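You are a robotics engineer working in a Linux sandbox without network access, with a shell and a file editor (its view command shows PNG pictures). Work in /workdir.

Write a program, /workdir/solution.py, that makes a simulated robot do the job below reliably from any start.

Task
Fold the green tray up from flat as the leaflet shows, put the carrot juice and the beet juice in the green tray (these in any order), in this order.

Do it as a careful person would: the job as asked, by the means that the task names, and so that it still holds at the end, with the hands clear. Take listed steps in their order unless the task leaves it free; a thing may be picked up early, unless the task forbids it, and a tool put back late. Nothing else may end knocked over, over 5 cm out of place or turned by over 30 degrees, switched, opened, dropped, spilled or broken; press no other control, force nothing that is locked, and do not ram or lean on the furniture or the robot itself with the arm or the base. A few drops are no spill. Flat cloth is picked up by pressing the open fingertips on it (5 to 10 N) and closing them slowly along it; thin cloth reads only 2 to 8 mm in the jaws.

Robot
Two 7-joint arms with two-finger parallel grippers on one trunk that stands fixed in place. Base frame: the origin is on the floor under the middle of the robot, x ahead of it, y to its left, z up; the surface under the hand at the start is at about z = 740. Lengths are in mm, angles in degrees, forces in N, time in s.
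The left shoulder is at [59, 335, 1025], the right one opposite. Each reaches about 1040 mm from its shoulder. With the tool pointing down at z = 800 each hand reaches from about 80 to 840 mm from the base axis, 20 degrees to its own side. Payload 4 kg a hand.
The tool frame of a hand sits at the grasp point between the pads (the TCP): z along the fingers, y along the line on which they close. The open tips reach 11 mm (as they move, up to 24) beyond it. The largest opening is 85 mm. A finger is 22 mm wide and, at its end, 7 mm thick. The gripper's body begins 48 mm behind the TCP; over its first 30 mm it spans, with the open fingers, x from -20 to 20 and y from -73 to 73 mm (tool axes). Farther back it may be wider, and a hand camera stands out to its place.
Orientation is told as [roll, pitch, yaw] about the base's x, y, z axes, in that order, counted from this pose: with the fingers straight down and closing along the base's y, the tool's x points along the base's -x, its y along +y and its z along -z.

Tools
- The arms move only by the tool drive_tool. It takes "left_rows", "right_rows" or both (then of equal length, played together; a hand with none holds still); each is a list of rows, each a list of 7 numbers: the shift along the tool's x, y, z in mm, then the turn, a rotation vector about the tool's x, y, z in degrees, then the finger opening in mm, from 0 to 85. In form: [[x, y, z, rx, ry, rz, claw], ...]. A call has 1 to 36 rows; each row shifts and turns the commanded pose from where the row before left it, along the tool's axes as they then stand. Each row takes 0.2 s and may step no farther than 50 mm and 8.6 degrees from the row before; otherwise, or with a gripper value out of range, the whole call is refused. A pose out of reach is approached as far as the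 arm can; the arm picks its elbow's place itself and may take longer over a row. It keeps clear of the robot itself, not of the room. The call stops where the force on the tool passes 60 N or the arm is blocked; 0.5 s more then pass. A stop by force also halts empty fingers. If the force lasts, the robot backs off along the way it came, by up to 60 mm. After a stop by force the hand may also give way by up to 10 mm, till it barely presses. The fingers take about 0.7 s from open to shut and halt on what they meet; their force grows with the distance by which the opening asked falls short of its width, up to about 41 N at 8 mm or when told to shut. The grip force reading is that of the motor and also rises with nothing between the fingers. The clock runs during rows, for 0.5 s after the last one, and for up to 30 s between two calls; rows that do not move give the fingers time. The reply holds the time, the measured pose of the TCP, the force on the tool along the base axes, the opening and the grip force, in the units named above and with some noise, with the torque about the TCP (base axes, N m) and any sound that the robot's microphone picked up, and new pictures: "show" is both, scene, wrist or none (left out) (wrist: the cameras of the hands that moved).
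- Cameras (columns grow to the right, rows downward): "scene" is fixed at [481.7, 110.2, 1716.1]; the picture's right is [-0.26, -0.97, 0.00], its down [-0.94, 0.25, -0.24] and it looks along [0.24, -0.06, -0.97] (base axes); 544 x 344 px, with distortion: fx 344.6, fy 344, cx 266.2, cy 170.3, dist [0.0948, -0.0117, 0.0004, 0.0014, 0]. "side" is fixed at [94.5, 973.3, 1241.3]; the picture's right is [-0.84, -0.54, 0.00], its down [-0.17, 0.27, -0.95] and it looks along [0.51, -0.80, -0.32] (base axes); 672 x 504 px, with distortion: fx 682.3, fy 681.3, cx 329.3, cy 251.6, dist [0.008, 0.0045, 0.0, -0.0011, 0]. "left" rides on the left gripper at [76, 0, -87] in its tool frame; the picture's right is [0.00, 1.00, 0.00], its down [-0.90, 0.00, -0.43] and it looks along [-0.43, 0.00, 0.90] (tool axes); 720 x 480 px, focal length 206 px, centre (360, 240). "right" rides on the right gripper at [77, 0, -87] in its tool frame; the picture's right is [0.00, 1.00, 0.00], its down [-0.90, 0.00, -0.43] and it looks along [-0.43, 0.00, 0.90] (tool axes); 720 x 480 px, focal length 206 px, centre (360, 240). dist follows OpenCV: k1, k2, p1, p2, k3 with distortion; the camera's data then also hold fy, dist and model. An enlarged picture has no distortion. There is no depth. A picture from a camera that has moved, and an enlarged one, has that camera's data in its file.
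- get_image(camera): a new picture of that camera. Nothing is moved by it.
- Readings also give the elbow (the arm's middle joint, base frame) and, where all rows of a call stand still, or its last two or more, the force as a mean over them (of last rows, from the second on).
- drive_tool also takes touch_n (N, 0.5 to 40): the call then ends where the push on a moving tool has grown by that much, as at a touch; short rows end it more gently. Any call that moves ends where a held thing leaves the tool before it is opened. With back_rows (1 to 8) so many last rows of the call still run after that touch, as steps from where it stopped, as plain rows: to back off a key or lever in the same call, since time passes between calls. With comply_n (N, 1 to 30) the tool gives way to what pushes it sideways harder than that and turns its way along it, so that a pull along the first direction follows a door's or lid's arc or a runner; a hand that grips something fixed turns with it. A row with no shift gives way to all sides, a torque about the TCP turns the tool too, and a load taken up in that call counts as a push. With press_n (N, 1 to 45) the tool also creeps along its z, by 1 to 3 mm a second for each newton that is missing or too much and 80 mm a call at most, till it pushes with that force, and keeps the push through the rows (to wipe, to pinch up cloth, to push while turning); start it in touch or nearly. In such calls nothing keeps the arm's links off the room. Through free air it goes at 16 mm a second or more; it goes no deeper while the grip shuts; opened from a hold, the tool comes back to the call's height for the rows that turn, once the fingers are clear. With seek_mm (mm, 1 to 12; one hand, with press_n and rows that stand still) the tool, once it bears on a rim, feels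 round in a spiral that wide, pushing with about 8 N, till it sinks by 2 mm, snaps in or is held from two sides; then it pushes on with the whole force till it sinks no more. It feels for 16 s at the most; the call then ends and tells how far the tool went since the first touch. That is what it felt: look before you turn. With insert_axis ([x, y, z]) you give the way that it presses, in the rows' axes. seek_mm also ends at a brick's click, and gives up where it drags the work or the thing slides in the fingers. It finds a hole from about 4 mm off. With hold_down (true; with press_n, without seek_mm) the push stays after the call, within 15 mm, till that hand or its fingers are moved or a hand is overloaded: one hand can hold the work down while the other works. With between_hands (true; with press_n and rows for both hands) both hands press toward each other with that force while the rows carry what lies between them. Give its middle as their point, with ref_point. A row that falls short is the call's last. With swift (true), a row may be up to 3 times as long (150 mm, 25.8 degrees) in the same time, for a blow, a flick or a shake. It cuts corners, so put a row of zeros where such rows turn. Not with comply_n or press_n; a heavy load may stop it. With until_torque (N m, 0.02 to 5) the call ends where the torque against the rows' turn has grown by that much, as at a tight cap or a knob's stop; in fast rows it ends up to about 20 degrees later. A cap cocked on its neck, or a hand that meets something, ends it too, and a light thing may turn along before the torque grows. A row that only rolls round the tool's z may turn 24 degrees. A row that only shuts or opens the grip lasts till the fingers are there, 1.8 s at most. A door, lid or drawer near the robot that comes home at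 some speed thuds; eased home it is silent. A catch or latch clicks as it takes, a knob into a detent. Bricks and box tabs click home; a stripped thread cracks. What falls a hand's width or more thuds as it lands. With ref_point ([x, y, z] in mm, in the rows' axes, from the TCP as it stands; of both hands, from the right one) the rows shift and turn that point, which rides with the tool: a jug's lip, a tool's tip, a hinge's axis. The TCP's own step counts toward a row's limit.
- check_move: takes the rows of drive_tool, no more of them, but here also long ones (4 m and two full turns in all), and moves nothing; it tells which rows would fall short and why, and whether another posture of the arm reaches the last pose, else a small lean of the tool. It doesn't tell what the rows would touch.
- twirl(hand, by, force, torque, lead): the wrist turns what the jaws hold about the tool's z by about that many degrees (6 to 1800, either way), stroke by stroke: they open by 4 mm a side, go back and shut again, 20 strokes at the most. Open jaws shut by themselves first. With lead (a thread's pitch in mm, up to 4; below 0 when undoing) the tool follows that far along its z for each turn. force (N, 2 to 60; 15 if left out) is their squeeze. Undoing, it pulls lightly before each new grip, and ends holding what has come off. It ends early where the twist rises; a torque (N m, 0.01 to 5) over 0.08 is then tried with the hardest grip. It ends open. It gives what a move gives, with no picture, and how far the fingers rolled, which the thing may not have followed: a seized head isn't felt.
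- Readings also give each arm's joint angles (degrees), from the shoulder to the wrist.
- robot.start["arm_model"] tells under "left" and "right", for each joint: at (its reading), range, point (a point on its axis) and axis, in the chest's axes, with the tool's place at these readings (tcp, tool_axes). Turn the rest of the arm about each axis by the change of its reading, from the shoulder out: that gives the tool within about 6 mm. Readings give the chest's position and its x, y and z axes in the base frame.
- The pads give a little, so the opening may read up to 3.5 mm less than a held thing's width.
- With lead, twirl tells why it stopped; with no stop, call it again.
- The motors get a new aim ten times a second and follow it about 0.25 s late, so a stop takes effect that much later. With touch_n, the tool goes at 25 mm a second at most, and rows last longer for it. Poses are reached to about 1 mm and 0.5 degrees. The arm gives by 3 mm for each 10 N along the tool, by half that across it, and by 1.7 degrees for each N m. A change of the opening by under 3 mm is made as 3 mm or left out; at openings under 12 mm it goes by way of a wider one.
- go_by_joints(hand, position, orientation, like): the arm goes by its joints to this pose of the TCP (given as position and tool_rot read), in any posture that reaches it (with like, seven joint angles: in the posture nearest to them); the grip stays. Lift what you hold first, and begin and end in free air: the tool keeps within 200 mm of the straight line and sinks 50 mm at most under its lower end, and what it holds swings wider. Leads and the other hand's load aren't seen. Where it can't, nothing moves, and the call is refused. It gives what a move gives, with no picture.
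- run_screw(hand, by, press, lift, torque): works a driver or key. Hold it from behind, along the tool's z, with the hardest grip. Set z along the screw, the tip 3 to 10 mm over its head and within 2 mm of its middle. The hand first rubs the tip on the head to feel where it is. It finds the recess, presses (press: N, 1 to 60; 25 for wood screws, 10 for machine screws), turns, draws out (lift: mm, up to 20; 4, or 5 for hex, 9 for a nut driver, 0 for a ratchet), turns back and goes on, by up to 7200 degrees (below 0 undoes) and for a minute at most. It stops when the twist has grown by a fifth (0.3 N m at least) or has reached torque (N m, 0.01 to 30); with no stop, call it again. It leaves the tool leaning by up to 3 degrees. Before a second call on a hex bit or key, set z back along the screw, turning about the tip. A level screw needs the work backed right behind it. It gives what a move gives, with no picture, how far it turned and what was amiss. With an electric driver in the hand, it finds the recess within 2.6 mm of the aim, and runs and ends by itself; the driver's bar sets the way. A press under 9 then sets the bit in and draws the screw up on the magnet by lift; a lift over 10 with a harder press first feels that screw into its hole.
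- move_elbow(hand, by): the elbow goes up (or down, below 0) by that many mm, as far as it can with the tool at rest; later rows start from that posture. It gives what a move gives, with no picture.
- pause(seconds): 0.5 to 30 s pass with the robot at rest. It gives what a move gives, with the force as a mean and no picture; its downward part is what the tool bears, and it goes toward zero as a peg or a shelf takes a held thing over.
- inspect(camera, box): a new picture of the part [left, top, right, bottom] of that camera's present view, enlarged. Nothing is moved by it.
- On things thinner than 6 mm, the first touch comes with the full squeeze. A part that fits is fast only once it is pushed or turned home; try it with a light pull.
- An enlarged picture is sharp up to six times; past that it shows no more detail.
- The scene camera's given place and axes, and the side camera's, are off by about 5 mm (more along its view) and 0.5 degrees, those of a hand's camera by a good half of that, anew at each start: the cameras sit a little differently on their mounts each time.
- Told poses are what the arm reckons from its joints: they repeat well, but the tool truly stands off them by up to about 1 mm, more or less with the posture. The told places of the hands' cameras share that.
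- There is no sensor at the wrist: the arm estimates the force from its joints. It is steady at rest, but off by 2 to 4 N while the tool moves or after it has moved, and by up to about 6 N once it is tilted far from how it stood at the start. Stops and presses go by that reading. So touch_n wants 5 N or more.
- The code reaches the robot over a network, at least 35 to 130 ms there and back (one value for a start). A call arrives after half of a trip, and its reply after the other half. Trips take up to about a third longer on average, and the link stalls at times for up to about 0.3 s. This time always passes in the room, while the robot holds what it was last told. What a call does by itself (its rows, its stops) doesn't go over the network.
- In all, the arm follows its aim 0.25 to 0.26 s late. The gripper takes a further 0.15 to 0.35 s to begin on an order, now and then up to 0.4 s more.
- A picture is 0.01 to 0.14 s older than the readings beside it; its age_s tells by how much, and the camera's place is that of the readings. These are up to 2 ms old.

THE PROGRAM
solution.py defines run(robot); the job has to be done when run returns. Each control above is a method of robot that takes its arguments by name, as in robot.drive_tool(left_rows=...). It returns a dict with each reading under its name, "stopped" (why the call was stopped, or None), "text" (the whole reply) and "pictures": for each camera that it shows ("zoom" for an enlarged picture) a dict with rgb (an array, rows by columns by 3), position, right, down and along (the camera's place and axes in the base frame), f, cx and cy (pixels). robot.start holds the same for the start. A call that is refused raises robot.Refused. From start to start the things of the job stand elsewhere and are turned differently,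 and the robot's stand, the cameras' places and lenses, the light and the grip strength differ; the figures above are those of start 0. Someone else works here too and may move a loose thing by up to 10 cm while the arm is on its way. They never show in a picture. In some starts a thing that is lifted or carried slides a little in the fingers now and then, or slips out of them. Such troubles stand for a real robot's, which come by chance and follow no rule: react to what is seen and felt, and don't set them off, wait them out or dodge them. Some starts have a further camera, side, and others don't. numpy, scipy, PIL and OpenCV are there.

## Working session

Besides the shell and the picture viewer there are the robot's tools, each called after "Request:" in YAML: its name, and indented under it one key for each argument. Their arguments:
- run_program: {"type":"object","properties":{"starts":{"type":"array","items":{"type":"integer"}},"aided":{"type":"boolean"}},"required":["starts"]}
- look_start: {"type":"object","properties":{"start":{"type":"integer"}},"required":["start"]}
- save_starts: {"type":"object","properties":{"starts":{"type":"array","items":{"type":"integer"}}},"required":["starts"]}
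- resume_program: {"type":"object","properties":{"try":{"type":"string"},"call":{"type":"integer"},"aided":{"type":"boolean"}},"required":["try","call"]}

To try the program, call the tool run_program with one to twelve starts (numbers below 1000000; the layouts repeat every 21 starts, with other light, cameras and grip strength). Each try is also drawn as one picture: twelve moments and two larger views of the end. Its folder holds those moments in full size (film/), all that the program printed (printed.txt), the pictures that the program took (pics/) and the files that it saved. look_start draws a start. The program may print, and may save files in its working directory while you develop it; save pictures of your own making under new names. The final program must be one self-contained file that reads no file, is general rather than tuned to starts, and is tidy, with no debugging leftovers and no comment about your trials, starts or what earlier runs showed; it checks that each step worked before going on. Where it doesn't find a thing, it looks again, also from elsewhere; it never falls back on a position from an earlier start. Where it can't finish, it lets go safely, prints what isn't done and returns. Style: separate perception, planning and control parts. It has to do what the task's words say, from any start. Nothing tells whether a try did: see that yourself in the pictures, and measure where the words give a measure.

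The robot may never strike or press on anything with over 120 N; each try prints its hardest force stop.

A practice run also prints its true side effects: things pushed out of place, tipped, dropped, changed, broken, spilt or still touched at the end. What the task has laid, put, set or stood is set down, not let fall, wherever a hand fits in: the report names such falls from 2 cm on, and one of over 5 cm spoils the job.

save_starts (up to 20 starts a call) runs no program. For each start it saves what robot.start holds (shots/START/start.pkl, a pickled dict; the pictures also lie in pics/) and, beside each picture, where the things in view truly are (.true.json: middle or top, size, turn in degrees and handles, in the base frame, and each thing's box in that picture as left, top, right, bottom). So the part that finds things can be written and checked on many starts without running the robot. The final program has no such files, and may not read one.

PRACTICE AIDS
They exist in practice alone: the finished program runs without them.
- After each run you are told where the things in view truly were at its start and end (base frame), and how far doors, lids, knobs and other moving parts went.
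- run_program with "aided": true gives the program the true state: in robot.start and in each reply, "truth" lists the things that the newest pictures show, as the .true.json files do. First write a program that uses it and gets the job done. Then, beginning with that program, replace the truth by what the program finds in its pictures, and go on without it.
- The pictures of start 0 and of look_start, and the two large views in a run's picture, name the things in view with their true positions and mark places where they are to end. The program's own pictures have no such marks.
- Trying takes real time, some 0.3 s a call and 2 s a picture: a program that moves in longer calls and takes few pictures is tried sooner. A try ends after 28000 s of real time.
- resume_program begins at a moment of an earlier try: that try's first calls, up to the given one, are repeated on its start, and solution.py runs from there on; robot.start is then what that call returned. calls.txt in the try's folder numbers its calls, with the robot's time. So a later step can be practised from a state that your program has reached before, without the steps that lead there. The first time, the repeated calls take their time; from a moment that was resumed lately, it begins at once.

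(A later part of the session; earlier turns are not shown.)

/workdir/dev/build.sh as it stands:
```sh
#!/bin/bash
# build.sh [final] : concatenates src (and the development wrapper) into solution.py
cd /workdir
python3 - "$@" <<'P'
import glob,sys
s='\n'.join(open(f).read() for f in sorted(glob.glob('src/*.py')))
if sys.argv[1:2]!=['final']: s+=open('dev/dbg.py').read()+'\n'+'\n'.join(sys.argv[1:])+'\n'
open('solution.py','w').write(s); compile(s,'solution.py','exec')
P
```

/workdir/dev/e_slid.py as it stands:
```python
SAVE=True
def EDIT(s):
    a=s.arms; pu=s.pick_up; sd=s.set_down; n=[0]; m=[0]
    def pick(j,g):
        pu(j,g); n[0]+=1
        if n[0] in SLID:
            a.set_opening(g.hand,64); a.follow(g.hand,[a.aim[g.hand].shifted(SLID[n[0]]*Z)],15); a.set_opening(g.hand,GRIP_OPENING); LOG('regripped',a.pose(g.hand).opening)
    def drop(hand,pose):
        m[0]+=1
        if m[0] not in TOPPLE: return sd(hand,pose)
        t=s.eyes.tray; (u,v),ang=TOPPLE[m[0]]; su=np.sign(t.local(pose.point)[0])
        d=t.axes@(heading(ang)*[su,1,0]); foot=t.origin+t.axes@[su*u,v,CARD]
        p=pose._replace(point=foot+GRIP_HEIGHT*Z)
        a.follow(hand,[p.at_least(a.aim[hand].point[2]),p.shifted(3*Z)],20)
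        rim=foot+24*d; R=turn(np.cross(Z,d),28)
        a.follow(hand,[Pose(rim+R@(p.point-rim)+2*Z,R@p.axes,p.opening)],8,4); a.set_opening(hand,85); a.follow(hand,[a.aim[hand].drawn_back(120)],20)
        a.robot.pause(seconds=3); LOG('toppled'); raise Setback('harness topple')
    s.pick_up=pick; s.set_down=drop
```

Request:
resume_program:
  try: "074_start101"
  call: 313
  aided: true

```text
start 101: the program ran to its end; ended at 600 s after 60 calls; force stops 0; side effects: none; picture: runs/075_start101/film.png
truly, at the start (base frame, mm): green tray middle [592.0, -10.0, 741.0], turned -93.0 degrees; carrot juice middle [741.0, 69.0, 806.0], turned 62.0 degrees; green tray inside top [596.0, -10.0, 742.0], turned -93.0 degrees; beet juice middle [837.0, -1.0, 806.0], turned -142.0 degrees; green tray right inner wall middle [582.0, -183.0, 741.0], turned to -0.0 degrees (shut 90.0, open 0.0); green tray right front ear middle [505.0, -118.0, 741.0], turned to -0.0 degrees (shut 90.0, open 0.0); green tray right wall top middle [584.0, -155.0, 741.0], turned to -0.0 degrees (shut 90.0, open 0.0); green tray right outer wall middle [585.0, -127.0, 741.0], turned to 0.0 degrees (shut 90.0, open 0.0); green tray left front ear middle [518.0, 107.0, 741.0], turned to -0.0 degrees (shut 90.0, open 0.0); green tray left inner wall middle [601.0, 163.0, 741.0], turned to -0.0 degrees (shut 90.0, open 0.0); green tray right back ear middle [666.0, -127.0, 741.0], turned to -0.0 degrees (shut 90.0, open 0.0); green tray left wall top middle [600.0, 135.0, 741.0], turned to -0.0 degrees (shut 90.0, open 0.0); green tray left outer wall middle [598.0, 107.0, 741.0], turned to 0.0 degrees (shut 90.0, open 0.0); green tray front wall middle [510.0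, -5.0, 741.0], turned to -0.0 degrees (shut 90.0, open 0.0); green tray left back ear middle [678.0, 98.0, 741.0], turned to 0.0 degrees (shut 90.0, open 0.0); green tray back wall middle [674.0, -14.0, 741.0], turned to -0.0 degrees (shut 90.0, open 0.0)
truly, at the end (base frame, mm): green tray middle [567.0, -53.0, 741.0], turned -84.0 degrees; carrot juice middle [562.0, -8.0, 808.0], turned 62.0 degrees; green tray inside top [571.0, -52.0, 742.0], turned -84.0 degrees; beet juice middle [570.0, -97.0, 808.0], turned -142.0 degrees; green tray right wall top middle [576.0, -141.0, 793.0], turned to 89.0 degrees (shut 90.0, open 0.0); green tray right front ear middle [544.0, -144.0, 766.0], turned to 89.5 degrees (shut 90.0, open 0.0); green tray right outer wall middle [576.0, -143.0, 767.0], turned to 89.5 degrees (shut 90.0, open 0.0); green tray right inner wall middle [576.0, -138.0, 767.0], turned to 90.2 degrees (shut 90.0, open 0.0); green tray right back ear middle [608.0, -138.0, 766.0], turned to 89.5 degrees (shut 90.0, open 0.0); green tray front wall middle [511.0, -58.0, 767.0], turned to 89.4 degrees (shut 90.0, open 0.0); green tray left wall top middle [558.0, 36.0, 793.0], turned to 88.6 degrees (shut 90.0, open 0.0); green tray left front ear middle [527.0, 32.0, 766.0], turned to 89.5 degrees (shut 90.0, open 0.0); green tray left outer wall middle [558.0, 38.0, 767.0], turned to 89.5 degrees (shut 90.0, open 0.0); green tray left inner wall middle [558.0, 33.0, 768.0], turned to 90.6 degrees (shut 90.0, open 0.0); green tray left back ear middle [590.0, 39.0, 766.0], turned to 89.5 degrees (shut 90.0, open 0.0); green tray back wall middle [623.0, -47.0, 767.0], turned to 89.4 degrees (shut 90.0, open 0.0)
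truly, parts that move: green tray right inner wall turns from 90 (shut) to 0 (open) degrees: -0 at the start, -0 to 103.6 on the way, 90.2 at the end; green tray right front ear turns from 90 (shut) to 0 (open) degrees: -0 at the start, -76.2 to 172 on the way, 89.5 at the end; green tray right wall top turns from 90 (shut) to 0 (open) degrees: -0 at the start, -0 to 104 on the way, 89 at the end; green tray right outer wall turns from 90 (shut) to 0 (open) degrees: 0 at the start, 0 to 90.5 on the way, 89.5 at the end; green tray left front ear turns from 90 (shut) to 0 (open) degrees: -0 at the start, -76.2 to 163.5 on the way, 89.5 at the end; green tray left inner wall turns from 90 (shut) to 0 (open) degrees: -0 at the start, -0 to 106.2 on the way, 90.6 at the end; green tray right back ear turns from 90 (shut) to 0 (open) degrees: -0 at the start, -74.9 to 172 on the way, 89.5 at the end; green tray left wall top turns from 90 (shut) to 0 (open) degrees: -0 at the start, -0 to 103.3 on the way, 88.6 at the end
The tray is folded and holds both juices.
```

```bash
cd /workdir && d=$(ls -d runs/* | tail -1); echo $d; cut -c1-130 $d/log.txt | sed 's/np.float64//g'
```

```text
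runs/075_start101
[2|519]  bottle carrot True [738.6  68.8 806.2]  like 0.82 [-2.4 -0.2] 0
[2|519]  bottle beet True [834.5  -1.4 806.2]  like 0.75 [-2.5 -0.4] 0
[3|519] pick carrot Grasp(hand='left', angle=(120.0), lean=(45.0), camera=1)
[13|534]  feel False -9.1 [0.4, 0.6, 0.3]
[14|536]  grip 49.2 43.6
[17|540] regripped 37.6
[21|545]  bottle carrot False [563.6  -6.  902.7]  like 0.00 [0.6 1. ] 0
[21|545]  tray 0.71 [566.9 -53.4 -84.2] err[-0.1 -0.4 -0.2] FW=88/89 BW=88/89 LFE=90/90 LBE=90/90 LOW=90/90 LWT=87/89 LIW=92/91 RF
[23|545]  held [  0.1  -1.  -41. ] 0 37.6
[25|550]  feel True 40.2 [1.9, 0.7, -1.9]
[26|551]  feel True 40.1 [1.6, 1.3, -1.6]
[28|554]  placed [-47.    0.    1.6]
[31|559]  bottle carrot True [559.2  -6.7 807.8]  like 0.56 [-2.8  1.3] 0
[31|559] pick beet Grasp(hand='right', angle=(240.0), lean=(45.0), camera=1)
[41|572]  feel False -8.1 [-2.3, 0.0, -0.5]
[42|574]  grip 49.2 43.7
[45|578] regripped 47.2
[49|584]  bottle beet False [573.3 -99.7 902.7]  like 0.00 [-0.7 -1.7] 0
[49|584]  tray 0.85 [565.  -51.2 -84.6] err[-2.   1.8 -0.6]
[51|584]  held [  0.3   2.1 -25.8] 0 47.2
[53|590]  feel True 25.8 [-1.3, -0.6, -2.0]
[54|591]  feel True 25.9 [-1.4, -1.3, 0.1]
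[56|594]  placed [47.   0.   1.6]
[59|599]  bottle beet True [569.4 -98.  807.8]  like 0.47 [-0.6 -1. ] 0
[59|599]  tray 0.75 [568.6 -52.6 -84.4] err[ 1.6  0.4 -0.4]
[59|599] PRINT The tray is folded and holds both juices.
[60|599] end [568.6 -52.6 -84.4] err[ 1.6  0.4 -0.4] FW=88/89 BW=88/89 LFE=90/90 LBE=90/90 LOW=90/90 LWT=87/89 LIW=92/91 RFE=90/90
```

```bash
cd /workdir && dev/build.sh "$(cat dev/e_slid.py)" "RESUME=('074_start101/look_314_tray.pkl',99); SLID={}; TOPPLE={1:((30,10),270),3:((47,10),270)}" && tail -2 solution.py
```

```text
    s.pick_up=pick; s.set_down=drop
RESUME=('074_start101/look_314_tray.pkl',99); SLID={}; TOPPLE={1:((30,10),270),3:((47,10),270)}
```

Request:
resume_program:
  try: "074_start101"
  call: 313
  aided: true

```text
start 101: the program ran to its end; ended at 760 s after 139 calls; force stops 0; side effects: none; picture: runs/076_start101/film.png
truly, at the start (base frame, mm): green tray middle [592.0, -10.0, 741.0], turned -93.0 degrees; carrot juice middle [741.0, 69.0, 806.0], turned 62.0 degrees; green tray inside top [596.0, -10.0, 742.0], turned -93.0 degrees; beet juice middle [837.0, -1.0, 806.0], turned -142.0 degrees; green tray right inner wall middle [582.0, -183.0, 741.0], turned to -0.0 degrees (shut 90.0, open 0.0); green tray right front ear middle [505.0, -118.0, 741.0], turned to -0.0 degrees (shut 90.0, open 0.0); green tray right wall top middle [584.0, -155.0, 741.0], turned to -0.0 degrees (shut 90.0, open 0.0); green tray right outer wall middle [585.0, -127.0, 741.0], turned to 0.0 degrees (shut 90.0, open 0.0); green tray left front ear middle [518.0, 107.0, 741.0], turned to -0.0 degrees (shut 90.0, open 0.0); green tray left inner wall middle [601.0, 163.0, 741.0], turned to -0.0 degrees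 (shut 90.0, open 0.0); green tray right back ear middle [666.0, -127.0, 741.0], turned to -0.0 degrees (shut 90.0, open 0.0); green tray left wall top middle [600.0, 135.0, 741.0], turned to -0.0 degrees (shut 90.0, open 0.0); green tray left outer wall middle [598.0, 107.0, 741.0], turned to 0.0 degrees (shut 90.0, open 0.0); green tray front wall middle [510.0, -5.0, 741.0], turned to -0.0 degrees (shut 90.0, open 0.0); green tray left back ear middle [678.0, 98.0, 741.0], turned to 0.0 degrees (shut 90.0, open 0.0); green tray back wall middle [674.0, -14.0, 741.0], turned to -0.0 degrees (shut 90.0, open 0.0)
truly, at the end (base frame, mm): green tray middle [587.0, -60.0, 741.0], turned -79.0 degrees; carrot juice middle [585.0, -23.0, 808.0], turned -52.0 degrees; green tray inside top [591.0, -59.0, 742.0], turned -79.0 degrees; beet juice middle [596.0, -104.0, 808.0], turned -115.0 degrees; green tray right wall top middle [604.0, -147.0, 793.0], turned to 89.7 degrees (shut 90.0, open 0.0); green tray right outer wall middle [604.0, -149.0, 767.0], turned to 89.5 degrees (shut 90.0, open 0.0); green tray right inner wall middle [603.0, -145.0, 767.0], turned to 90.8 degrees (shut 90.0, open 0.0); green tray front wall middle [531.0, -71.0, 767.0], turned to 89.3 degrees (shut 90.0, open 0.0); green tray right back ear middle [635.0, -141.0, 766.0], turned to 89.5 degrees (shut 90.0, open 0.0); green tray left wall top middle [570.0, 27.0, 793.0], turned to 90.5 degrees (shut 90.0, open 0.0); green tray left front ear middle [539.0, 21.0, 766.0], turned to 89.5 degrees (shut 90.0, open 0.0); green tray left outer wall middle [569.0, 29.0, 767.0], turned to 89.5 degrees (shut 90.0, open 0.0); green tray left inner wall middle [570.0, 24.0, 767.0], turned to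 88.7 degrees (shut 90.0, open 0.0); green tray left back ear middle [601.0, 33.0, 766.0], turned to 89.5 degrees (shut 90.0, open 0.0); green tray back wall middle [642.0, -49.0, 767.0], turned to 89.2 degrees (shut 90.0, open 0.0)
truly, parts that move: green tray right inner wall turns from 90 (shut) to 0 (open) degrees: -0 at the start, -0 to 90.8 on the way, 90.8 at the end; green tray right front ear turns from 90 (shut) to 0 (open) degrees: -0 at the start, -0 to 89.5 on the way, 89.5 at the end; green tray right wall top turns from 90 (shut) to 0 (open) degrees: -0 at the start, -0 to 89.7 on the way, 89.7 at the end; green tray right outer wall turns from 90 (shut) to 0 (open) degrees: 0 at the start, 0 to 89.5 on the way, 89.5 at the end; green tray left front ear turns from 90 (shut) to 0 (open) degrees: -0 at the start, -0 to 89.9 on the way, 89.5 at the end; green tray left inner wall turns from 90 (shut) to 0 (open) degrees: -0 at the start, -0 to 90.7 on the way, 88.7 at the end; green tray right back ear turns from 90 (shut) to 0 (open) degrees: -0 at the start, -0 to 89.5 on the way, 89.5 at the end; green tray left wall top turns from 90 (shut) to 0 (open) degrees: -0 at the start, -0 to 90.5 on the way, 90.5 at the end
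Could not put the juice in the tray yet: harness topple.
Could not put the juice in the tray yet: harness topple.
The tray is folded and holds both juices.
```

```bash
cd /workdir && d=$(ls -d runs/* | tail -1); echo $d; cut -c1-130 $d/log.txt | sed 's/np.float64//g'
```

```text
runs/076_start101
[2|519]  bottle carrot True [738.6  68.8 806.2]  like 0.82 [-2.4 -0.2] 0
[2|519]  bottle beet True [834.5  -1.4 806.2]  like 0.75 [-2.5 -0.4] 0
[3|519] pick carrot Grasp(hand='left', angle=(120.0), lean=(45.0), camera=1)
[13|534]  feel False -8.7 [0.8, 0.6, 1.3]
[14|536]  grip 49.2 43.6
[18|540]  bottle carrot False [563.7  -6.1 902.7]  like 0.00 [0.7 0.9] 0
[20|540]  held [ 0.  -0.8 -0.8] 0 49.2
[24|549]   TEXT left hand out of reach, approached as far as the arm can: row 6 (row 6: joint 4 at its end (1 is at the shoulder);
[25|553] toppled
[26|554] PRINT Could not put the juice in the tray yet: harness topple.
[30|566]  bottle carrot True [543.7 -29.6 792. ] LYING like 0.77 [14.7 -6.6] 36
[35|576]  bottle carrot True [535.9 -23.9 804.4] LYING like 0.87 [ 6.9 -0.9] 36
[39|584] pick beet Grasp(hand='right', angle=(240.0), lean=(45.0), camera=1)
[44|593]  bottle carrot True [527.2 -23.9 808.5] LYING like 0.83 [-1.8 -0.9] 36
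[49|598]  feel False -8.4 [-2.5, 0.9, -1.0]
[50|600]  grip 49.2 43.6
[54|605]  bottle beet False [571.  -98.8 902.7]  like 0.00 [-1.  -0.8] 0
[56|605]  held [ 1.9  1.8 -1.7] 0 49.2
[58|611]  feel True 1.3 [-0.8, 0.4, -3.6]
[60|614]  placed [47.  -0.   1.6]
[64|620]  bottle beet True [569.5 -95.  807.8]  like 0.44 [-0.5  1. ] 0
[64|620]  tray 0.76 [568.1 -52.2 -83.9] err[1.1 0.8 0.1] FW=88/89 BW=88/89 LFE=90/90 LBE=90/90 LOW=90/90 LWT=87/89 LIW=92/91 RFE=9
[73|639] pick carrot Grasp(hand='right', angle=(-25.0), lean=(45.0), camera=(1.0))
[82|648]  feel False -7.9 [-0.2, 0.7, 0.5]
[83|650]  grip 50.0 40.9
[90|669]  bottle carrot False [561.2  -5.2 966.2]  like 0.00 [2.2 0.8] 6
[92|669]  held [-2.3 -0.1 -5.6] 6 50.0
[97|682] toppled
[98|683] PRINT Could not put the juice in the tray yet: harness topple.
[102|700]  bottle carrot True [556.1  -1.4 799.8] LYING like 0.78 [-3.9 -0.4] 62
[102|700]  tray 0.70 [575.8 -52.7 -88.4] err[ 0.8 -0.7  0.6]
[107|712]  bottle carrot True [562.5  -1.4 793.2] LYING like 0.91 [ 2.5 -0.4] 62
[110|716]  tray 0.84 [574.3 -51.1 -88.6] err[-0.7  0.9  0.4] RBE=90/90
[110|716] pick carrot Grasp(hand='left', angle=(0.0), lean=(45.0), camera=(1.0))
[119|726]  feel False -8.1 [3.1, -0.2, 0.5]
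[120|732]  grip 54.5 43.6
[127|743]  bottle carrot False [573.2  -4.2 902.7]  like 0.00 [-1.8  2.8] 7
[127|743]  bottle beet True [ 594.2 -103.6  807.8]  like 0.83 [-1.8  0.4] 0
[127|743]  tray 0.80 [586.2 -60.4 -79.4] err[-0.8 -0.4 -0.4]
[129|743]  held [ 0.3 -2.7 -7.2] 7 50.4
[131|749]  feel True 9.3 [-1.6, -0.5, -3.3]
[132|750]  feel True 9.5 [-1.0, -0.2, -3.6]
[134|754]  placed [-47.    0.    1.6]
[138|759]  bottle carrot True [585.8 -20.5 807.8]  like 0.45 [0.8 2.5] 0
[138|759]  tray 0.71 [588.6 -59.  -79.1] err[ 1.6  1.  -0.1]
[138|759] PRINT The tray is folded and holds both juices.
[139|759] end [588.6 -59.  -79.1] err[ 1.6  1.  -0.1] FW=88/89 BW=88/89 LFE=90/90 LBE=90/90 LOW=90/90 LWT=87/90 LIW=92/89 RFE=90/9
```

```bash
cd /workdir && dev/build.sh final && cp solution.py dev/final_077.py && wc -l solution.py && awk 'length>120' solution.py | wc -l && grep -nE "open\(|pickle|truth|np\.load|imread|imwrite|LOG|harness" solution.py; diff dev/final_063.py solution.py | grep -c '^[<>]'; ls runs | grep -c start800
```

```text
1960 solution.py
0
18
0
```

Request:
run_program:
  starts: [80000,80001,80002,80003,80004,80005,80006,80007,80008,80009,80010,80011]

```text
start 80000: the program ran to its end; ended at 676 s after 378 calls; force stops 0; side effects: none; picture: runs/077_start80000/film.png
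truly, at the start (base frame, mm): green tray middle [672.0, 39.0, 741.0], turned -87.0 degrees; carrot juice middle [824.0, 71.0, 806.0], turned 3.0 degrees; green tray inside top [676.0, 39.0, 742.0], turned -87.0 degrees; beet juice middle [854.0, -51.0, 806.0], turned 92.0 degrees; green tray right front ear middle [597.0, -78.0, 741.0], turned to -0.0 degrees (shut 90.0, open 0.0); juicing bowl middle [640.0, -329.0, 776.0], turned 0.0 degrees; green tray right inner wall middle [681.0, -134.0, 741.0], turned to -0.0 degrees (shut 90.0, open 0.0); green tray right wall top middle [679.0, -106.0, 741.0], turned to -0.0 degrees (shut 90.0, open 0.0); green tray right outer wall middle [678.0, -78.0, 741.0], turned to 0.0 degrees (shut 90.0, open 0.0); green tray left front ear middle [586.0, 147.0, 741.0], turned to -0.0 degrees (shut 90.0, open 0.0); green tray front wall middle [590.0, 35.0, 741.0], turned to -0.0 degrees (shut 90.0, open 0.0); wiper cage middle [575.0, -463.0, 765.0], turned -90.0 degrees; green tray right back ear middle [758.0, -70.0, 741.0], turned to 0.0 degrees (shut 90.0, open 0.0); green tray left inner wall middle [663.0, 212.0, 741.0], turned to -0.0 degrees (shut 90.0, open 0.0); green tray left wall top middle [664.0, 184.0, 741.0], turned to -0.0 degrees (shut 90.0, open 0.0); green tray left outer wall middle [666.0, 156.0, 741.0], turned to 0.0 degrees (shut 90.0, open 0.0)
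truly, at the end (base frame, mm): green tray middle [567.0, 43.0, 741.0], turned -97.0 degrees; carrot juice middle [574.0, 88.0, 808.0], turned 3.0 degrees; green tray inside top [571.0, 42.0, 742.0], turned -97.0 degrees; beet juice middle [563.0, -4.0, 808.0], turned 92.0 degrees; wiper cage middle [575.0, -463.0, 765.0], turned -90.0 degrees; green tray left wall top middle [577.0, 131.0, 793.0], turned to 88.8 degrees (shut 90.0, open 0.0); green tray left front ear middle [545.0, 135.0, 766.0], turned to 89.5 degrees (shut 90.0, open 0.0); juicing bowl middle [640.0, -329.0, 776.0], turned 0.0 degrees; green tray left outer wall middle [577.0, 133.0, 767.0], turned to 89.5 degrees (shut 90.0, open 0.0); green tray left inner wall middle [577.0, 128.0, 767.0], turned to 90.4 degrees (shut 90.0, open 0.0); green tray left back ear middle [609.0, 127.0, 766.0], turned to 89.5 degrees (shut 90.0, open 0.0); green tray front wall middle [511.0, 49.0, 767.0], turned to 89.4 degrees (shut 90.0, open 0.0); green tray right wall top middle [557.0, -45.0, 793.0], turned to 88.7 degrees (shut 90.0, open 0.0); green tray right front ear middle [525.0, -41.0, 766.0], turned to 89.5 degrees (shut 90.0, open 0.0); green tray right outer wall middle [556.0, -48.0, 767.0], turned to 89.5 degrees (shut 90.0, open 0.0); green tray right inner wall middle [557.0, -42.0, 768.0], turned to 90.5 degrees (shut 90.0, open 0.0)
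truly, parts that move: green tray right front ear turns from 90 (shut) to 0 (open) degrees: -0 at the start, -76.5 to 172 on the way, 89.5 at the end; green tray right inner wall turns from 90 (shut) to 0 (open) degrees: -0 at the start, -0 to 106.4 on the way, 90.5 at the end; green tray right wall top turns from 90 (shut) to 0 (open) degrees: -0 at the start, -0 to 102.3 on the way, 88.7 at the end; green tray right outer wall turns from 90 (shut) to 0 (open) degrees: 0 at the start, 0 to 90.5 on the way, 89.5 at the end; green tray left front ear turns from 90 (shut) to 0 (open) degrees: -0 at the start, -76.5 to 160.6 on the way, 89.5 at the end; green tray front wall turns from 90 (shut) to 0 (open) degrees: -0 at the start, -0 to 165 on the way, 89.4 at the end; green tray right back ear turns from 90 (shut) to 0 (open) degrees: 0 at the start, -74.1 to 172 on the way, 89.5 at the end; green tray left inner wall turns from 90 (shut) to 0 (open) degrees: -0 at the start, -0.5 to 106.5 on the way, 90.4 at the end
The tray is folded and holds both juices.

start 80001: the program ran to its end; ended at 683 s after 349 calls; force stops 0; side effects: none; picture: runs/077_start80001/film.png
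truly, at the start (base frame, mm): green tray middle [556.0, -124.0, 741.0], turned -26.0 degrees; carrot juice middle [541.0, 174.0, 806.0], turned -129.0 degrees; green tray inside top [558.0, -121.0, 742.0], turned -26.0 degrees; beet juice middle [676.0, -20.0, 806.0], turned -54.0 degrees; green tray front wall middle [520.0, -198.0, 741.0], turned to -0.0 degrees (shut 90.0, open 0.0); green tray left back ear middle [491.0, -2.0, 741.0], turned to 0.0 degrees (shut 90.0, open 0.0); green tray left front ear middle [420.0, -146.0, 741.0], turned to -0.0 degrees (shut 90.0, open 0.0); green tray right front ear middle [622.0, -246.0, 741.0], turned to -0.0 degrees (shut 90.0, open 0.0); green tray left outer wall middle [452.0, -72.0, 741.0], turned to 0.0 degrees (shut 90.0, open 0.0); green tray right outer wall middle [661.0, -176.0, 741.0], turned to 0.0 degrees (shut 90.0, open 0.0); green tray back wall middle [593.0, -51.0, 741.0], turned to -0.0 degrees (shut 90.0, open 0.0); card tray leaflet middle [805.0, 179.0, 873.0], turned -42.0 degrees; green tray left wall top middle [426.0, -60.0, 741.0], turned to -0.0 degrees (shut 90.0, open 0.0); green tray right wall top middle [687.0, -189.0, 741.0], turned to -0.0 degrees (shut 90.0, open 0.0); green tray left inner wall middle [401.0, -47.0, 741.0], turned to -0.0 degrees (shut 90.0, open 0.0); green tray right inner wall middle [712.0, -201.0, 741.0], turned to -0.0 degrees (shut 90.0, open 0.0)
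truly, at the end (base frame, mm): green tray middle [422.0, -130.0, 741.0], turned -47.0 degrees; carrot juice middle [391.0, -97.0, 808.0], turned -154.0 degrees; green tray inside top [425.0, -127.0, 742.0], turned -47.0 degrees; beet juice middle [454.0, -164.0, 808.0], turned -54.0 degrees; green tray right wall top middle [483.0, -195.0, 793.0], turned to 88.6 degrees (shut 90.0, open 0.0); green tray right front ear middle [460.0, -216.0, 766.0], turned to 89.5 degrees (shut 90.0, open 0.0); green tray right outer wall middle [485.0, -197.0, 767.0], turned to 89.5 degrees (shut 90.0, open 0.0); green tray right inner wall middle [481.0, -193.0, 768.0], turned to 90.6 degrees (shut 90.0, open 0.0); green tray front wall middle [381.0, -168.0, 767.0], turned to 89.4 degrees (shut 90.0, open 0.0); green tray right back ear middle [506.0, -173.0, 766.0], turned to 89.5 degrees (shut 90.0, open 0.0); green tray back wall middle [464.0, -92.0, 767.0], turned to 89.4 degrees (shut 90.0, open 0.0); green tray left wall top middle [362.0, -65.0, 793.0], turned to 88.9 degrees (shut 90.0, open 0.0); green tray left front ear middle [339.0, -87.0, 766.0], turned to 89.5 degrees (shut 90.0, open 0.0); green tray left inner wall middle [364.0, -67.0, 767.0], turned to 90.3 degrees (shut 90.0, open 0.0); green tray left outer wall middle [360.0, -63.0, 767.0], turned to 89.5 degrees (shut 90.0, open 0.0); green tray left back ear middle [385.0, -44.0, 766.0], turned to 89.5 degrees (shut 90.0, open 0.0)
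truly, parts that move: green tray front wall turns from 90 (shut) to 0 (open) degrees: -0 at the start, -0 to 165.7 on the way, 89.4 at the end; green tray left back ear turns from 90 (shut) to 0 (open) degrees: 0 at the start, -76.4 to 160.1 on the way, 89.5 at the end; green tray left front ear turns from 90 (shut) to 0 (open) degrees: -0 at the start, -78.1 to 160.6 on the way, 89.5 at the end; green tray right front ear turns from 90 (shut) to 0 (open) degrees: -0 at the start, -78.1 to 172 on the way, 89.5 at the end; green tray left outer wall turns from 90 (shut) to 0 (open) degrees: 0 at the start, 0 to 90.5 on the way, 89.5 at the end; green tray right outer wall turns from 90 (shut) to 0 (open) degrees: 0 at the start, 0 to 90.5 on the way, 89.5 at the end; green tray back wall turns from 90 (shut) to 0 (open) degrees: -0 at the start, -0 to 165 on the way, 89.4 at the end; green tray left wall top turns from 90 (shut) to 0 (open) degrees: -0 at the start, -0.1 to 103.1 on the way, 88.9 at the end
The tray is folded and holds both juices.

start 80002: the program ran to its end; ended at 666 s after 352 calls; force stops 0; side effects: none; picture: runs/077_start80002/film.png
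truly, at the start (base frame, mm): green tray middle [629.0, -70.0, 741.0], turned -64.0 degrees; carrot juice middle [791.0, -39.0, 806.0], turned -174.0 degrees; green tray inside top [632.0, -69.0, 742.0], turned -64.0 degrees; beet juice middle [869.0, -277.0, 806.0], turned 91.0 degrees; juicing bowl middle [640.0, -379.0, 776.0], turned 0.0 degrees; green tray right front ear middle [607.0, -207.0, 741.0], turned to -0.0 degrees (shut 90.0, open 0.0); green tray left inner wall middle [552.0, 85.0, 741.0], turned to -0.0 degrees (shut 90.0, open 0.0); wiper cage middle [575.0, -513.0, 765.0], turned -90.0 degrees; green tray left wall top middle [564.0, 60.0, 741.0], turned to -0.0 degrees (shut 90.0, open 0.0); green tray left outer wall middle [577.0, 35.0, 741.0], turned to 0.0 degrees (shut 90.0, open 0.0); green tray right inner wall middle [705.0, -225.0, 741.0], turned to -0.0 degrees (shut 90.0, open 0.0); green tray right wall top middle [693.0, -201.0, 741.0], turned to -0.0 degrees (shut 90.0, open 0.0); green tray right outer wall middle [681.0, -175.0, 741.0], turned to 0.0 degrees (shut 90.0, open 0.0); green tray left back ear middle [651.0, 67.0, 741.0], turned to 0.0 degrees (shut 90.0, open 0.0); green tray left front ear middle [507.0, -5.0, 741.0], turned to -0.0 degrees (shut 90.0, open 0.0); green tray front wall middle [555.0, -107.0, 741.0], turned to -0.0 degrees (shut 90.0, open 0.0)
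truly, at the end (base frame, mm): green tray middle [540.0, 39.0, 741.0], turned -85.0 degrees; carrot juice middle [544.0, -10.0, 808.0], turned -173.0 degrees; green tray inside top [544.0, 39.0, 742.0], turned -85.0 degrees; beet juice middle [538.0, 85.0, 808.0], turned 86.0 degrees; green tray left wall top middle [531.0, 127.0, 793.0], turned to 88.9 degrees (shut 90.0, open 0.0); green tray left front ear middle [500.0, 124.0, 766.0], turned to 89.5 degrees (shut 90.0, open 0.0); green tray left outer wall middle [531.0, 129.0, 767.0], turned to 89.5 degrees (shut 90.0, open 0.0); green tray left inner wall middle [532.0, 124.0, 767.0], turned to 90.3 degrees (shut 90.0, open 0.0); wiper cage middle [575.0, -513.0, 765.0], turned -90.0 degrees; juicing bowl middle [640.0, -379.0, 776.0], turned 0.0 degrees; green tray left back ear middle [563.0, 130.0, 766.0], turned to 89.5 degrees (shut 90.0, open 0.0); green tray right wall top middle [548.0, -50.0, 793.0], turned to 89.0 degrees (shut 90.0, open 0.0); green tray right front ear middle [516.0, -53.0, 766.0], turned to 89.5 degrees (shut 90.0, open 0.0); green tray front wall middle [483.0, 33.0, 767.0], turned to 89.4 degrees (shut 90.0, open 0.0); green tray right outer wall middle [548.0, -52.0, 767.0], turned to 89.5 degrees (shut 90.0, open 0.0); green tray right inner wall middle [547.0, -47.0, 767.0], turned to 90.2 degrees (shut 90.0, open 0.0)
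truly, parts that move: green tray right front ear turns from 90 (shut) to 0 (open) degrees: -0 at the start, -76.7 to 167.5 on the way, 89.5 at the end; green tray left inner wall turns from 90 (shut) to 0 (open) degrees: -0 at the start, -0 to 107.5 on the way, 90.3 at the end; green tray left wall top turns from 90 (shut) to 0 (open) degrees: -0 at the start, -0 to 104 on the way, 88.9 at the end; green tray left outer wall turns from 90 (shut) to 0 (open) degrees: 0 at the start, 0 to 90.5 on the way, 89.5 at the end; green tray right inner wall turns from 90 (shut) to 0 (open) degrees: -0 at the start, -0 to 106.5 on the way, 90.2 at the end; green tray right wall top turns from 90 (shut) to 0 (open) degrees: -0 at the start, -0 to 104.1 on the way, 89 at the end; green tray right outer wall turns from 90 (shut) to 0 (open) degrees: 0 at the start, 0 to 90.5 on the way, 89.5 at the end; green tray left back ear turns from 90 (shut) to 0 (open) degrees: 0 at the start, -74.4 to 161.4 on the way, 89.5 at the end
The tray is folded and holds both juices.

start 80003: the program ran to its end; ended at 670 s after 356 calls; force stops 0; side effects: none; picture: runs/077_start80003/film.png
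truly, at the start (base frame, mm): green tray middle [647.0, -115.0, 741.0], turned -56.0 degrees; carrot juice middle [771.0, 84.0, 806.0], turned 145.0 degrees; green tray inside top [651.0, -113.0, 742.0], turned -56.0 degrees; beet juice middle [827.0, -75.0, 806.0], turned -71.0 degrees; green tray left inner wall middle [550.0, 28.0, 741.0], turned to -0.0 degrees (shut 90.0, open 0.0); green tray left wall top middle [566.0, 5.0, 741.0], turned to -0.0 degrees (shut 90.0, open 0.0); green tray left outer wall middle [582.0, -18.0, 741.0], turned to 0.0 degrees (shut 90.0, open 0.0); green tray left back ear middle [651.0, 24.0, 741.0], turned to 0.0 degrees (shut 90.0, open 0.0); green tray left front ear middle [517.0, -67.0, 741.0], turned to -0.0 degrees (shut 90.0, open 0.0); juicing bowl middle [640.0, -379.0, 776.0], turned 0.0 degrees; green tray front wall middle [579.0, -161.0, 741.0], turned to -0.0 degrees (shut 90.0, open 0.0); green tray right front ear middle [644.0, -253.0, 741.0], turned to -0.0 degrees (shut 90.0, open 0.0); wiper cage middle [575.0, -513.0, 765.0], turned -90.0 degrees; green tray back wall middle [715.0, -69.0, 741.0], turned to -0.0 degrees (shut 90.0, open 0.0); green tray right outer wall middle [713.0, -212.0, 741.0], turned to 0.0 degrees (shut 90.0, open 0.0); green tray right wall top middle [729.0, -235.0, 741.0], turned to -0.0 degrees (shut 90.0, open 0.0)
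truly, at the end (base frame, mm): green tray middle [559.0, -26.0, 741.0], turned -73.0 degrees; carrot juice middle [547.0, 15.0, 808.0], turned 145.0 degrees; green tray inside top [563.0, -25.0, 742.0], turned -73.0 degrees; beet juice middle [573.0, -72.0, 808.0], turned -71.0 degrees; wiper cage middle [575.0, -513.0, 765.0], turned -90.0 degrees; juicing bowl middle [640.0, -379.0, 776.0], turned 0.0 degrees; green tray right front ear middle [556.0, -120.0, 765.0], turned to 89.5 degrees (shut 90.0, open 0.0); green tray right wall top middle [586.0, -111.0, 793.0], turned to 88.5 degrees (shut 90.0, open 0.0); green tray left wall top middle [533.0, 59.0, 793.0], turned to 88.3 degrees (shut 90.0, open 0.0); green tray right outer wall middle [587.0, -113.0, 767.0], turned to 89.5 degrees (shut 90.0, open 0.0); green tray right inner wall middle [585.0, -108.0, 768.0], turned to 90.7 degrees (shut 90.0, open 0.0); green tray left outer wall middle [532.0, 61.0, 767.0], turned to 89.5 degrees (shut 90.0, open 0.0); green tray left front ear middle [503.0, 49.0, 765.0], turned to 89.5 degrees (shut 90.0, open 0.0); green tray left inner wall middle [534.0, 56.0, 768.0], turned to 90.9 degrees (shut 90.0, open 0.0); green tray front wall middle [506.0, -43.0, 767.0], turned to 90.1 degrees (shut 90.0, open 0.0); green tray left back ear middle [563.0, 68.0, 766.0], turned to 89.5 degrees (shut 90.0, open 0.0)
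truly, parts that move: green tray left inner wall turns from 90 (shut) to 0 (open) degrees: -0 at the start, -0.6 to 105.7 on the way, 90.9 at the end; green tray left wall top turns from 90 (shut) to 0 (open) degrees: -0 at the start, -0.2 to 104 on the way, 88.3 at the end; green tray left outer wall turns from 90 (shut) to 0 (open) degrees: 0 at the start, 0 to 90.5 on the way, 89.5 at the end; green tray left back ear turns from 90 (shut) to 0 (open) degrees: 0 at the start, -77.1 to 161.6 on the way, 89.5 at the end; green tray left front ear turns from 90 (shut) to 0 (open) degrees: -0 at the start, -76.3 to 164.5 on the way, 89.5 at the end; green tray front wall turns from 90 (shut) to 0 (open) degrees: -0 at the start, -0 to 164.8 on the way, 90.1 at the end; green tray right front ear turns from 90 (shut) to 0 (open) degrees: -0 at the start, -76.3 to 171.7 on the way, 89.5 at the end; green tray back wall turns from 90 (shut) to 0 (open) degrees: -0 at the start, -0 to 164.2 on the way, 89.4 at the end
The tray is folded and holds both juices.

start 80004: the program ran to its end; ended at 667 s after 384 calls; force stops 0; side effects: none; picture: runs/077_start80004/film.png
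truly, at the start (base frame, mm): green tray middle [667.0, -54.0, 741.0], turned -99.0 degrees; carrot juice middle [908.0, 96.0, 806.0], turned -71.0 degrees; green tray inside top [671.0, -54.0, 742.0], turned -99.0 degrees; beet juice middle [894.0, -10.0, 806.0], turned 97.0 degrees; green tray left front ear middle [606.0, 71.0, 741.0], turned to -0.0 degrees (shut 90.0, open 0.0); green tray left inner wall middle [695.0, 117.0, 741.0], turned to -0.0 degrees (shut 90.0, open 0.0); green tray left wall top middle [691.0, 90.0, 741.0], turned to -0.0 degrees (shut 90.0, open 0.0); green tray right front ear middle [569.0, -152.0, 741.0], turned to -0.0 degrees (shut 90.0, open 0.0); green tray left outer wall middle [686.0, 62.0, 741.0], turned to 0.0 degrees (shut 90.0, open 0.0); green tray right inner wall middle [639.0, -225.0, 741.0], turned to -0.0 degrees (shut 90.0, open 0.0); green tray right wall top middle [643.0, -197.0, 741.0], turned to -0.0 degrees (shut 90.0, open 0.0); green tray right outer wall middle [648.0, -169.0, 741.0], turned to 0.0 degrees (shut 90.0, open 0.0); green tray front wall middle [586.0, -40.0, 741.0], turned to -0.0 degrees (shut 90.0, open 0.0); green tray left back ear middle [765.0, 44.0, 741.0], turned to 0.0 degrees (shut 90.0, open 0.0); green tray right back ear middle [728.0, -178.0, 741.0], turned to 0.0 degrees (shut 90.0, open 0.0); juicing bowl middle [690.0, -379.0, 776.0], turned 0.0 degrees
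truly, at the end (base frame, mm): green tray middle [595.0, -64.0, 741.0], turned -88.0 degrees; carrot juice middle [593.0, -18.0, 808.0], turned -66.0 degrees; green tray inside top [599.0, -64.0, 742.0], turned -88.0 degrees; beet juice middle [597.0, -108.0, 808.0], turned 126.0 degrees; green tray right wall top middle [598.0, -153.0, 793.0], turned to 88.9 degrees (shut 90.0, open 0.0); green tray right front ear middle [566.0, -154.0, 766.0], turned to 89.5 degrees (shut 90.0, open 0.0); green tray right outer wall middle [598.0, -155.0, 767.0], turned to 89.5 degrees (shut 90.0, open 0.0); green tray right inner wall middle [598.0, -150.0, 767.0], turned to 90.3 degrees (shut 90.0, open 0.0); wiper cage middle [625.0, -513.0, 765.0], turned -90.0 degrees; green tray right back ear middle [630.0, -152.0, 766.0], turned to 89.5 degrees (shut 90.0, open 0.0); green tray front wall middle [539.0, -67.0, 767.0], turned to 89.4 degrees (shut 90.0, open 0.0); juicing bowl middle [690.0, -379.0, 776.0], turned 0.0 degrees; green tray left wall top middle [591.0, 24.0, 793.0], turned to 88.7 degrees (shut 90.0, open 0.0); green tray left front ear middle [560.0, 23.0, 766.0], turned to 89.5 degrees (shut 90.0, open 0.0); green tray left outer wall middle [591.0, 27.0, 767.0], turned to 89.5 degrees (shut 90.0, open 0.0); green tray left inner wall middle [592.0, 21.0, 768.0], turned to 90.5 degrees (shut 90.0, open 0.0)
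truly, parts that move: green tray left front ear turns from 90 (shut) to 0 (open) degrees: -0 at the start, -76.2 to 161.9 on the way, 89.5 at the end; green tray left inner wall turns from 90 (shut) to 0 (open) degrees: -0 at the start, -0 to 104.4 on the way, 90.5 at the end; green tray left wall top turns from 90 (shut) to 0 (open) degrees: -0 at the start, -0 to 103.9 on the way, 88.7 at the end; green tray right front ear turns from 90 (shut) to 0 (open) degrees: -0 at the start, -76.2 to 171.9 on the way, 89.5 at the end; green tray left outer wall turns from 90 (shut) to 0 (open) degrees: 0 at the start, 0 to 90.5 on the way, 89.5 at the end; green tray right inner wall turns from 90 (shut) to 0 (open) degrees: -0 at the start, -0 to 107.1 on the way, 90.3 at the end; green tray right wall top turns from 90 (shut) to 0 (open) degrees: -0 at the start, -0 to 104.2 on the way, 88.9 at the end; green tray right outer wall turns from 90 (shut) to 0 (open) degrees: 0 at the start, 0 to 90.5 on the way, 89.5 at the end
Could not put the juice in the tray yet: stopped in row 6 (right hand): the held thing left the tool; the commanded pose is now the measured one.
The tray is folded and holds both juices.

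start 80005: the program ran to its end; ended at 594 s after 346 calls; force stops 0; side effects: none; picture: runs/077_start80005/film.png
truly, at the start (base frame, mm): green tray middle [547.0, -14.0, 741.0], turned 106.0 degrees; carrot juice middle [699.0, 90.0, 806.0], turned -64.0 degrees; green tray inside top [543.0, -15.0, 742.0], turned 106.0 degrees; beet juice middle [761.0, -5.0, 806.0], turned 104.0 degrees; green tray left back ear middle [500.0, -144.0, 741.0], turned to 0.0 degrees (shut 90.0, open 0.0); green tray left wall top middle [587.0, -154.0, 741.0], turned to -0.0 degrees (shut 90.0, open 0.0); green tray left outer wall middle [579.0, -126.0, 741.0], turned to 0.0 degrees (shut 90.0, open 0.0); green tray left inner wall middle [594.0, -180.0, 741.0], turned to -0.0 degrees (shut 90.0, open 0.0); green tray right inner wall middle [500.0, 153.0, 741.0], turned to -0.0 degrees (shut 90.0, open 0.0); card tray leaflet middle [800.0, 247.0, 873.0], turned -40.0 degrees; green tray back wall middle [468.0, -36.0, 741.0], turned to -0.0 degrees (shut 90.0, open 0.0); green tray right wall top middle [508.0, 126.0, 741.0], turned to -0.0 degrees (shut 90.0, open 0.0); green tray right front ear middle [594.0, 117.0, 741.0], turned to -0.0 degrees (shut 90.0, open 0.0); green tray left front ear middle [655.0, -101.0, 741.0], turned to -0.0 degrees (shut 90.0, open 0.0); green tray right outer wall middle [516.0, 99.0, 741.0], turned to 0.0 degrees (shut 90.0, open 0.0); juicing bowl middle [721.0, -240.0, 776.0], turned 45.0 degrees
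truly, at the end (base frame, mm): green tray middle [530.0, -25.0, 741.0], turned 101.0 degrees; carrot juice middle [521.0, 18.0, 808.0], turned -64.0 degrees; green tray inside top [526.0, -26.0, 742.0], turned 101.0 degrees; beet juice middle [539.0, -70.0, 808.0], turned 109.0 degrees; green tray left wall top middle [547.0, -112.0, 793.0], turned to 88.6 degrees (shut 90.0, open 0.0); green tray left back ear middle [516.0, -118.0, 766.0], turned to 89.5 degrees (shut 90.0, open 0.0); green tray left outer wall middle [548.0, -114.0, 767.0], turned to 89.5 degrees (shut 90.0, open 0.0); green tray left inner wall middle [547.0, -109.0, 768.0], turned to 90.6 degrees (shut 90.0, open 0.0); green tray right wall top middle [512.0, 62.0, 793.0], turned to 88.3 degrees (shut 90.0, open 0.0); green tray left front ear middle [578.0, -106.0, 766.0], turned to 89.5 degrees (shut 90.0, open 0.0); green tray right outer wall middle [512.0, 64.0, 767.0], turned to 89.5 degrees (shut 90.0, open 0.0); green tray right back ear middle [481.0, 56.0, 766.0], turned to 89.5 degrees (shut 90.0, open 0.0); green tray right inner wall middle [513.0, 59.0, 768.0], turned to 90.9 degrees (shut 90.0, open 0.0); green tray right front ear middle [544.0, 68.0, 766.0], turned to 89.5 degrees (shut 90.0, open 0.0); green tray back wall middle [475.0, -36.0, 767.0], turned to 89.4 degrees (shut 90.0, open 0.0); juicing bowl middle [721.0, -240.0, 776.0], turned 45.0 degrees
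truly, parts that move: green tray left back ear turns from 90 (shut) to 0 (open) degrees: 0 at the start, -76.9 to 172 on the way, 89.5 at the end; green tray left wall top turns from 90 (shut) to 0 (open) degrees: -0 at the start, -0 to 104 on the way, 88.6 at the end; green tray left outer wall turns from 90 (shut) to 0 (open) degrees: 0 at the start, 0 to 90.5 on the way, 89.5 at the end; green tray left inner wall turns from 90 (shut) to 0 (open) degrees: -0 at the start, -0 to 105.2 on the way, 90.6 at the end; green tray right inner wall turns from 90 (shut) to 0 (open) degrees: -0 at the start, -0 to 106.7 on the way, 90.9 at the end; green tray back wall turns from 90 (shut) to 0 (open) degrees: -0 at the start, -0 to 165.2 on the way, 89.4 at the end; green tray right wall top turns from 90 (shut) to 0 (open) degrees: -0 at the start, -0 to 102.9 on the way, 88.3 at the end; green tray right front ear turns from 90 (shut) to 0 (open) degrees: -0 at the start, -74.5 to 160.4 on the way, 89.5 at the end
The tray is folded and holds both juices.

start 80006: the program ran to its end; ended at 580 s after 362 calls; force stops 0; side effects: none; picture: runs/077_start80006/film.png
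truly, at the start (base frame, mm): green tray middle [592.0, -10.0, 741.0], turned -93.0 degrees; carrot juice middle [741.0, 69.0, 806.0], turned 62.0 degrees; green tray inside top [596.0, -10.0, 742.0], turned -93.0 degrees; beet juice middle [837.0, -1.0, 806.0], turned -142.0 degrees; green tray right front ear middle [505.0, -118.0, 741.0], turned to -0.0 degrees (shut 90.0, open 0.0); green tray right wall top middle [584.0, -155.0, 741.0], turned to -0.0 degrees (shut 90.0, open 0.0); green tray right inner wall middle [582.0, -183.0, 741.0], turned to -0.0 degrees (shut 90.0, open 0.0); green tray left front ear middle [518.0, 107.0, 741.0], turned to -0.0 degrees (shut 90.0, open 0.0); green tray right outer wall middle [585.0, -127.0, 741.0], turned to 0.0 degrees (shut 90.0, open 0.0); green tray left inner wall middle [601.0, 163.0, 741.0], turned to -0.0 degrees (shut 90.0, open 0.0); green tray left wall top middle [600.0, 135.0, 741.0], turned to -0.0 degrees (shut 90.0, open 0.0); green tray left outer wall middle [598.0, 107.0, 741.0], turned to 0.0 degrees (shut 90.0, open 0.0); green tray right back ear middle [666.0, -127.0, 741.0], turned to -0.0 degrees (shut 90.0, open 0.0); green tray front wall middle [510.0, -5.0, 741.0], turned to -0.0 degrees (shut 90.0, open 0.0); green tray left back ear middle [678.0, 98.0, 741.0], turned to 0.0 degrees (shut 90.0, open 0.0); green tray back wall middle [674.0, -14.0, 741.0], turned to -0.0 degrees (shut 90.0, open 0.0)
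truly, at the end (base frame, mm): green tray middle [574.0, -52.0, 741.0], turned -85.0 degrees; carrot juice middle [569.0, -6.0, 808.0], turned 62.0 degrees; green tray inside top [578.0, -52.0, 742.0], turned -85.0 degrees; beet juice middle [578.0, -97.0, 808.0], turned -142.0 degrees; green tray right wall top middle [582.0, -140.0, 793.0], turned to 88.8 degrees (shut 90.0, open 0.0); green tray right front ear middle [550.0, -143.0, 766.0], turned to 89.5 degrees (shut 90.0, open 0.0); green tray right outer wall middle [582.0, -143.0, 767.0], turned to 89.5 degrees (shut 90.0, open 0.0); green tray right inner wall middle [582.0, -137.0, 767.0], turned to 90.4 degrees (shut 90.0, open 0.0); green tray right back ear middle [614.0, -137.0, 766.0], turned to 89.5 degrees (shut 90.0, open 0.0); green tray front wall middle [518.0, -57.0, 767.0], turned to 89.4 degrees (shut 90.0, open 0.0); green tray left wall top middle [566.0, 37.0, 793.0], turned to 88.4 degrees (shut 90.0, open 0.0); green tray left front ear middle [534.0, 33.0, 766.0], turned to 89.5 degrees (shut 90.0, open 0.0); green tray left outer wall middle [566.0, 39.0, 767.0], turned to 89.5 degrees (shut 90.0, open 0.0); green tray left inner wall middle [566.0, 34.0, 768.0], turned to 90.8 degrees (shut 90.0, open 0.0); green tray left back ear middle [598.0, 39.0, 766.0], turned to 89.5 degrees (shut 90.0, open 0.0); green tray back wall middle [630.0, -47.0, 767.0], turned to 89.4 degrees (shut 90.0, open 0.0)
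truly, parts that move: green tray right front ear turns from 90 (shut) to 0 (open) degrees: -0 at the start, -76.8 to 172 on the way, 89.5 at the end; green tray right wall top turns from 90 (shut) to 0 (open) degrees: -0 at the start, -0 to 103.8 on the way, 88.8 at the end; green tray right inner wall turns from 90 (shut) to 0 (open) degrees: -0 at the start, -0 to 107.1 on the way, 90.4 at the end; green tray left front ear turns from 90 (shut) to 0 (open) degrees: -0 at the start, -76.8 to 161.6 on the way, 89.5 at the end; green tray right outer wall turns from 90 (shut) to 0 (open) degrees: 0 at the start, 0 to 90.5 on the way, 89.5 at the end; green tray left inner wall turns from 90 (shut) to 0 (open) degrees: -0 at the start, -0 to 106.1 on the way, 90.8 at the end; green tray left wall top turns from 90 (shut) to 0 (open) degrees: -0 at the start, -0 to 103.5 on the way, 88.4 at the end; green tray left outer wall turns from 90 (shut) to 0 (open) degrees: 0 at the start, 0 to 90.5 on the way, 89.5 at the end
The tray is folded and holds both juices.

start 80007: the program ran to its end; ended at 684 s after 387 calls; force stops 0; side effects: none; picture: runs/077_start80007/film.png
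truly, at the start (base frame, mm): green tray middle [672.0, 78.0, 741.0], turned -97.0 degrees; carrot juice middle [849.0, 94.0, 806.0], turned -85.0 degrees; green tray inside top [675.0, 77.0, 742.0], turned -97.0 degrees; beet juice middle [840.0, -119.0, 806.0], turned -163.0 degrees; juicing bowl middle [640.0, -279.0, 776.0], turned 0.0 degrees; green tray left front ear middle [605.0, 200.0, 741.0], turned to -0.0 degrees (shut 90.0, open 0.0); green tray right inner wall middle [651.0, -94.0, 741.0], turned to -0.0 degrees (shut 90.0, open 0.0); green tray right front ear middle [578.0, -24.0, 741.0], turned to -0.0 degrees (shut 90.0, open 0.0); green tray right wall top middle [654.0, -66.0, 741.0], turned to -0.0 degrees (shut 90.0, open 0.0); green tray front wall middle [590.0, 88.0, 741.0], turned to -0.0 degrees (shut 90.0, open 0.0); wiper cage middle [575.0, -413.0, 765.0], turned -90.0 degrees; green tray right outer wall middle [657.0, -38.0, 741.0], turned to 0.0 degrees (shut 90.0, open 0.0); green tray left outer wall middle [686.0, 194.0, 741.0], turned to 0.0 degrees (shut 90.0, open 0.0); green tray left wall top middle [689.0, 222.0, 741.0], turned to -0.0 degrees (shut 90.0, open 0.0); green tray left inner wall middle [692.0, 250.0, 741.0], turned to -0.0 degrees (shut 90.0, open 0.0); green tray right back ear middle [738.0, -44.0, 741.0], turned to 0.0 degrees (shut 90.0, open 0.0)
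truly, at the end (base frame, mm): green tray middle [567.0, 103.0, 741.0], turned -96.0 degrees; carrot juice middle [575.0, 150.0, 808.0], turned -86.0 degrees; green tray inside top [571.0, 102.0, 742.0], turned -96.0 degrees; beet juice middle [562.0, 57.0, 808.0], turned -162.0 degrees; wiper cage middle [575.0, -413.0, 765.0], turned -90.0 degrees; green tray left wall top middle [576.0, 191.0, 793.0], turned to 88.5 degrees (shut 90.0, open 0.0); green tray left front ear middle [544.0, 194.0, 766.0], turned to 89.5 degrees (shut 90.0, open 0.0); green tray left outer wall middle [576.0, 193.0, 767.0], turned to 89.5 degrees (shut 90.0, open 0.0); green tray left inner wall middle [575.0, 188.0, 768.0], turned to 90.7 degrees (shut 90.0, open 0.0); green tray front wall middle [511.0, 108.0, 767.0], turned to 89.3 degrees (shut 90.0, open 0.0); green tray left back ear middle [607.0, 188.0, 766.0], turned to 89.5 degrees (shut 90.0, open 0.0); juicing bowl middle [640.0, -279.0, 776.0], turned 0.0 degrees; cone strainer middle [706.0, -412.0, 768.0], turned -90.0 degrees; green tray back wall middle [623.0, 97.0, 767.0], turned to 89.4 degrees (shut 90.0, open 0.0); green tray right wall top middle [558.0, 15.0, 793.0], turned to 88.9 degrees (shut 90.0, open 0.0); green tray right front ear middle [527.0, 18.0, 766.0], turned to 89.5 degrees (shut 90.0, open 0.0)
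truly, parts that move: green tray left front ear turns from 90 (shut) to 0 (open) degrees: -0 at the start, -75.2 to 160.4 on the way, 89.5 at the end; green tray right inner wall turns from 90 (shut) to 0 (open) degrees: -0 at the start, -0 to 106.5 on the way, 90.3 at the end; green tray right front ear turns from 90 (shut) to 0 (open) degrees: -0 at the start, -75.2 to 168.2 on the way, 89.5 at the end; green tray right wall top turns from 90 (shut) to 0 (open) degrees: -0 at the start, -0 to 104.2 on the way, 88.9 at the end; green tray front wall turns from 90 (shut) to 0 (open) degrees: -0 at the start, -0 to 164.4 on the way, 89.3 at the end; green tray right outer wall turns from 90 (shut) to 0 (open) degrees: 0 at the start, 0 to 90.5 on the way, 89.5 at the end; green tray left outer wall turns from 90 (shut) to 0 (open) degrees: 0 at the start, 0 to 89.8 on the way, 89.5 at the end; green tray left wall top turns from 90 (shut) to 0 (open) degrees: -0 at the start, -0 to 99.7 on the way, 88.5 at the end
The tray is folded and holds both juices.

start 80008: the program ran to its end; ended at 737 s after 396 calls; force stops 0; side effects: none; picture: runs/077_start80008/film.png
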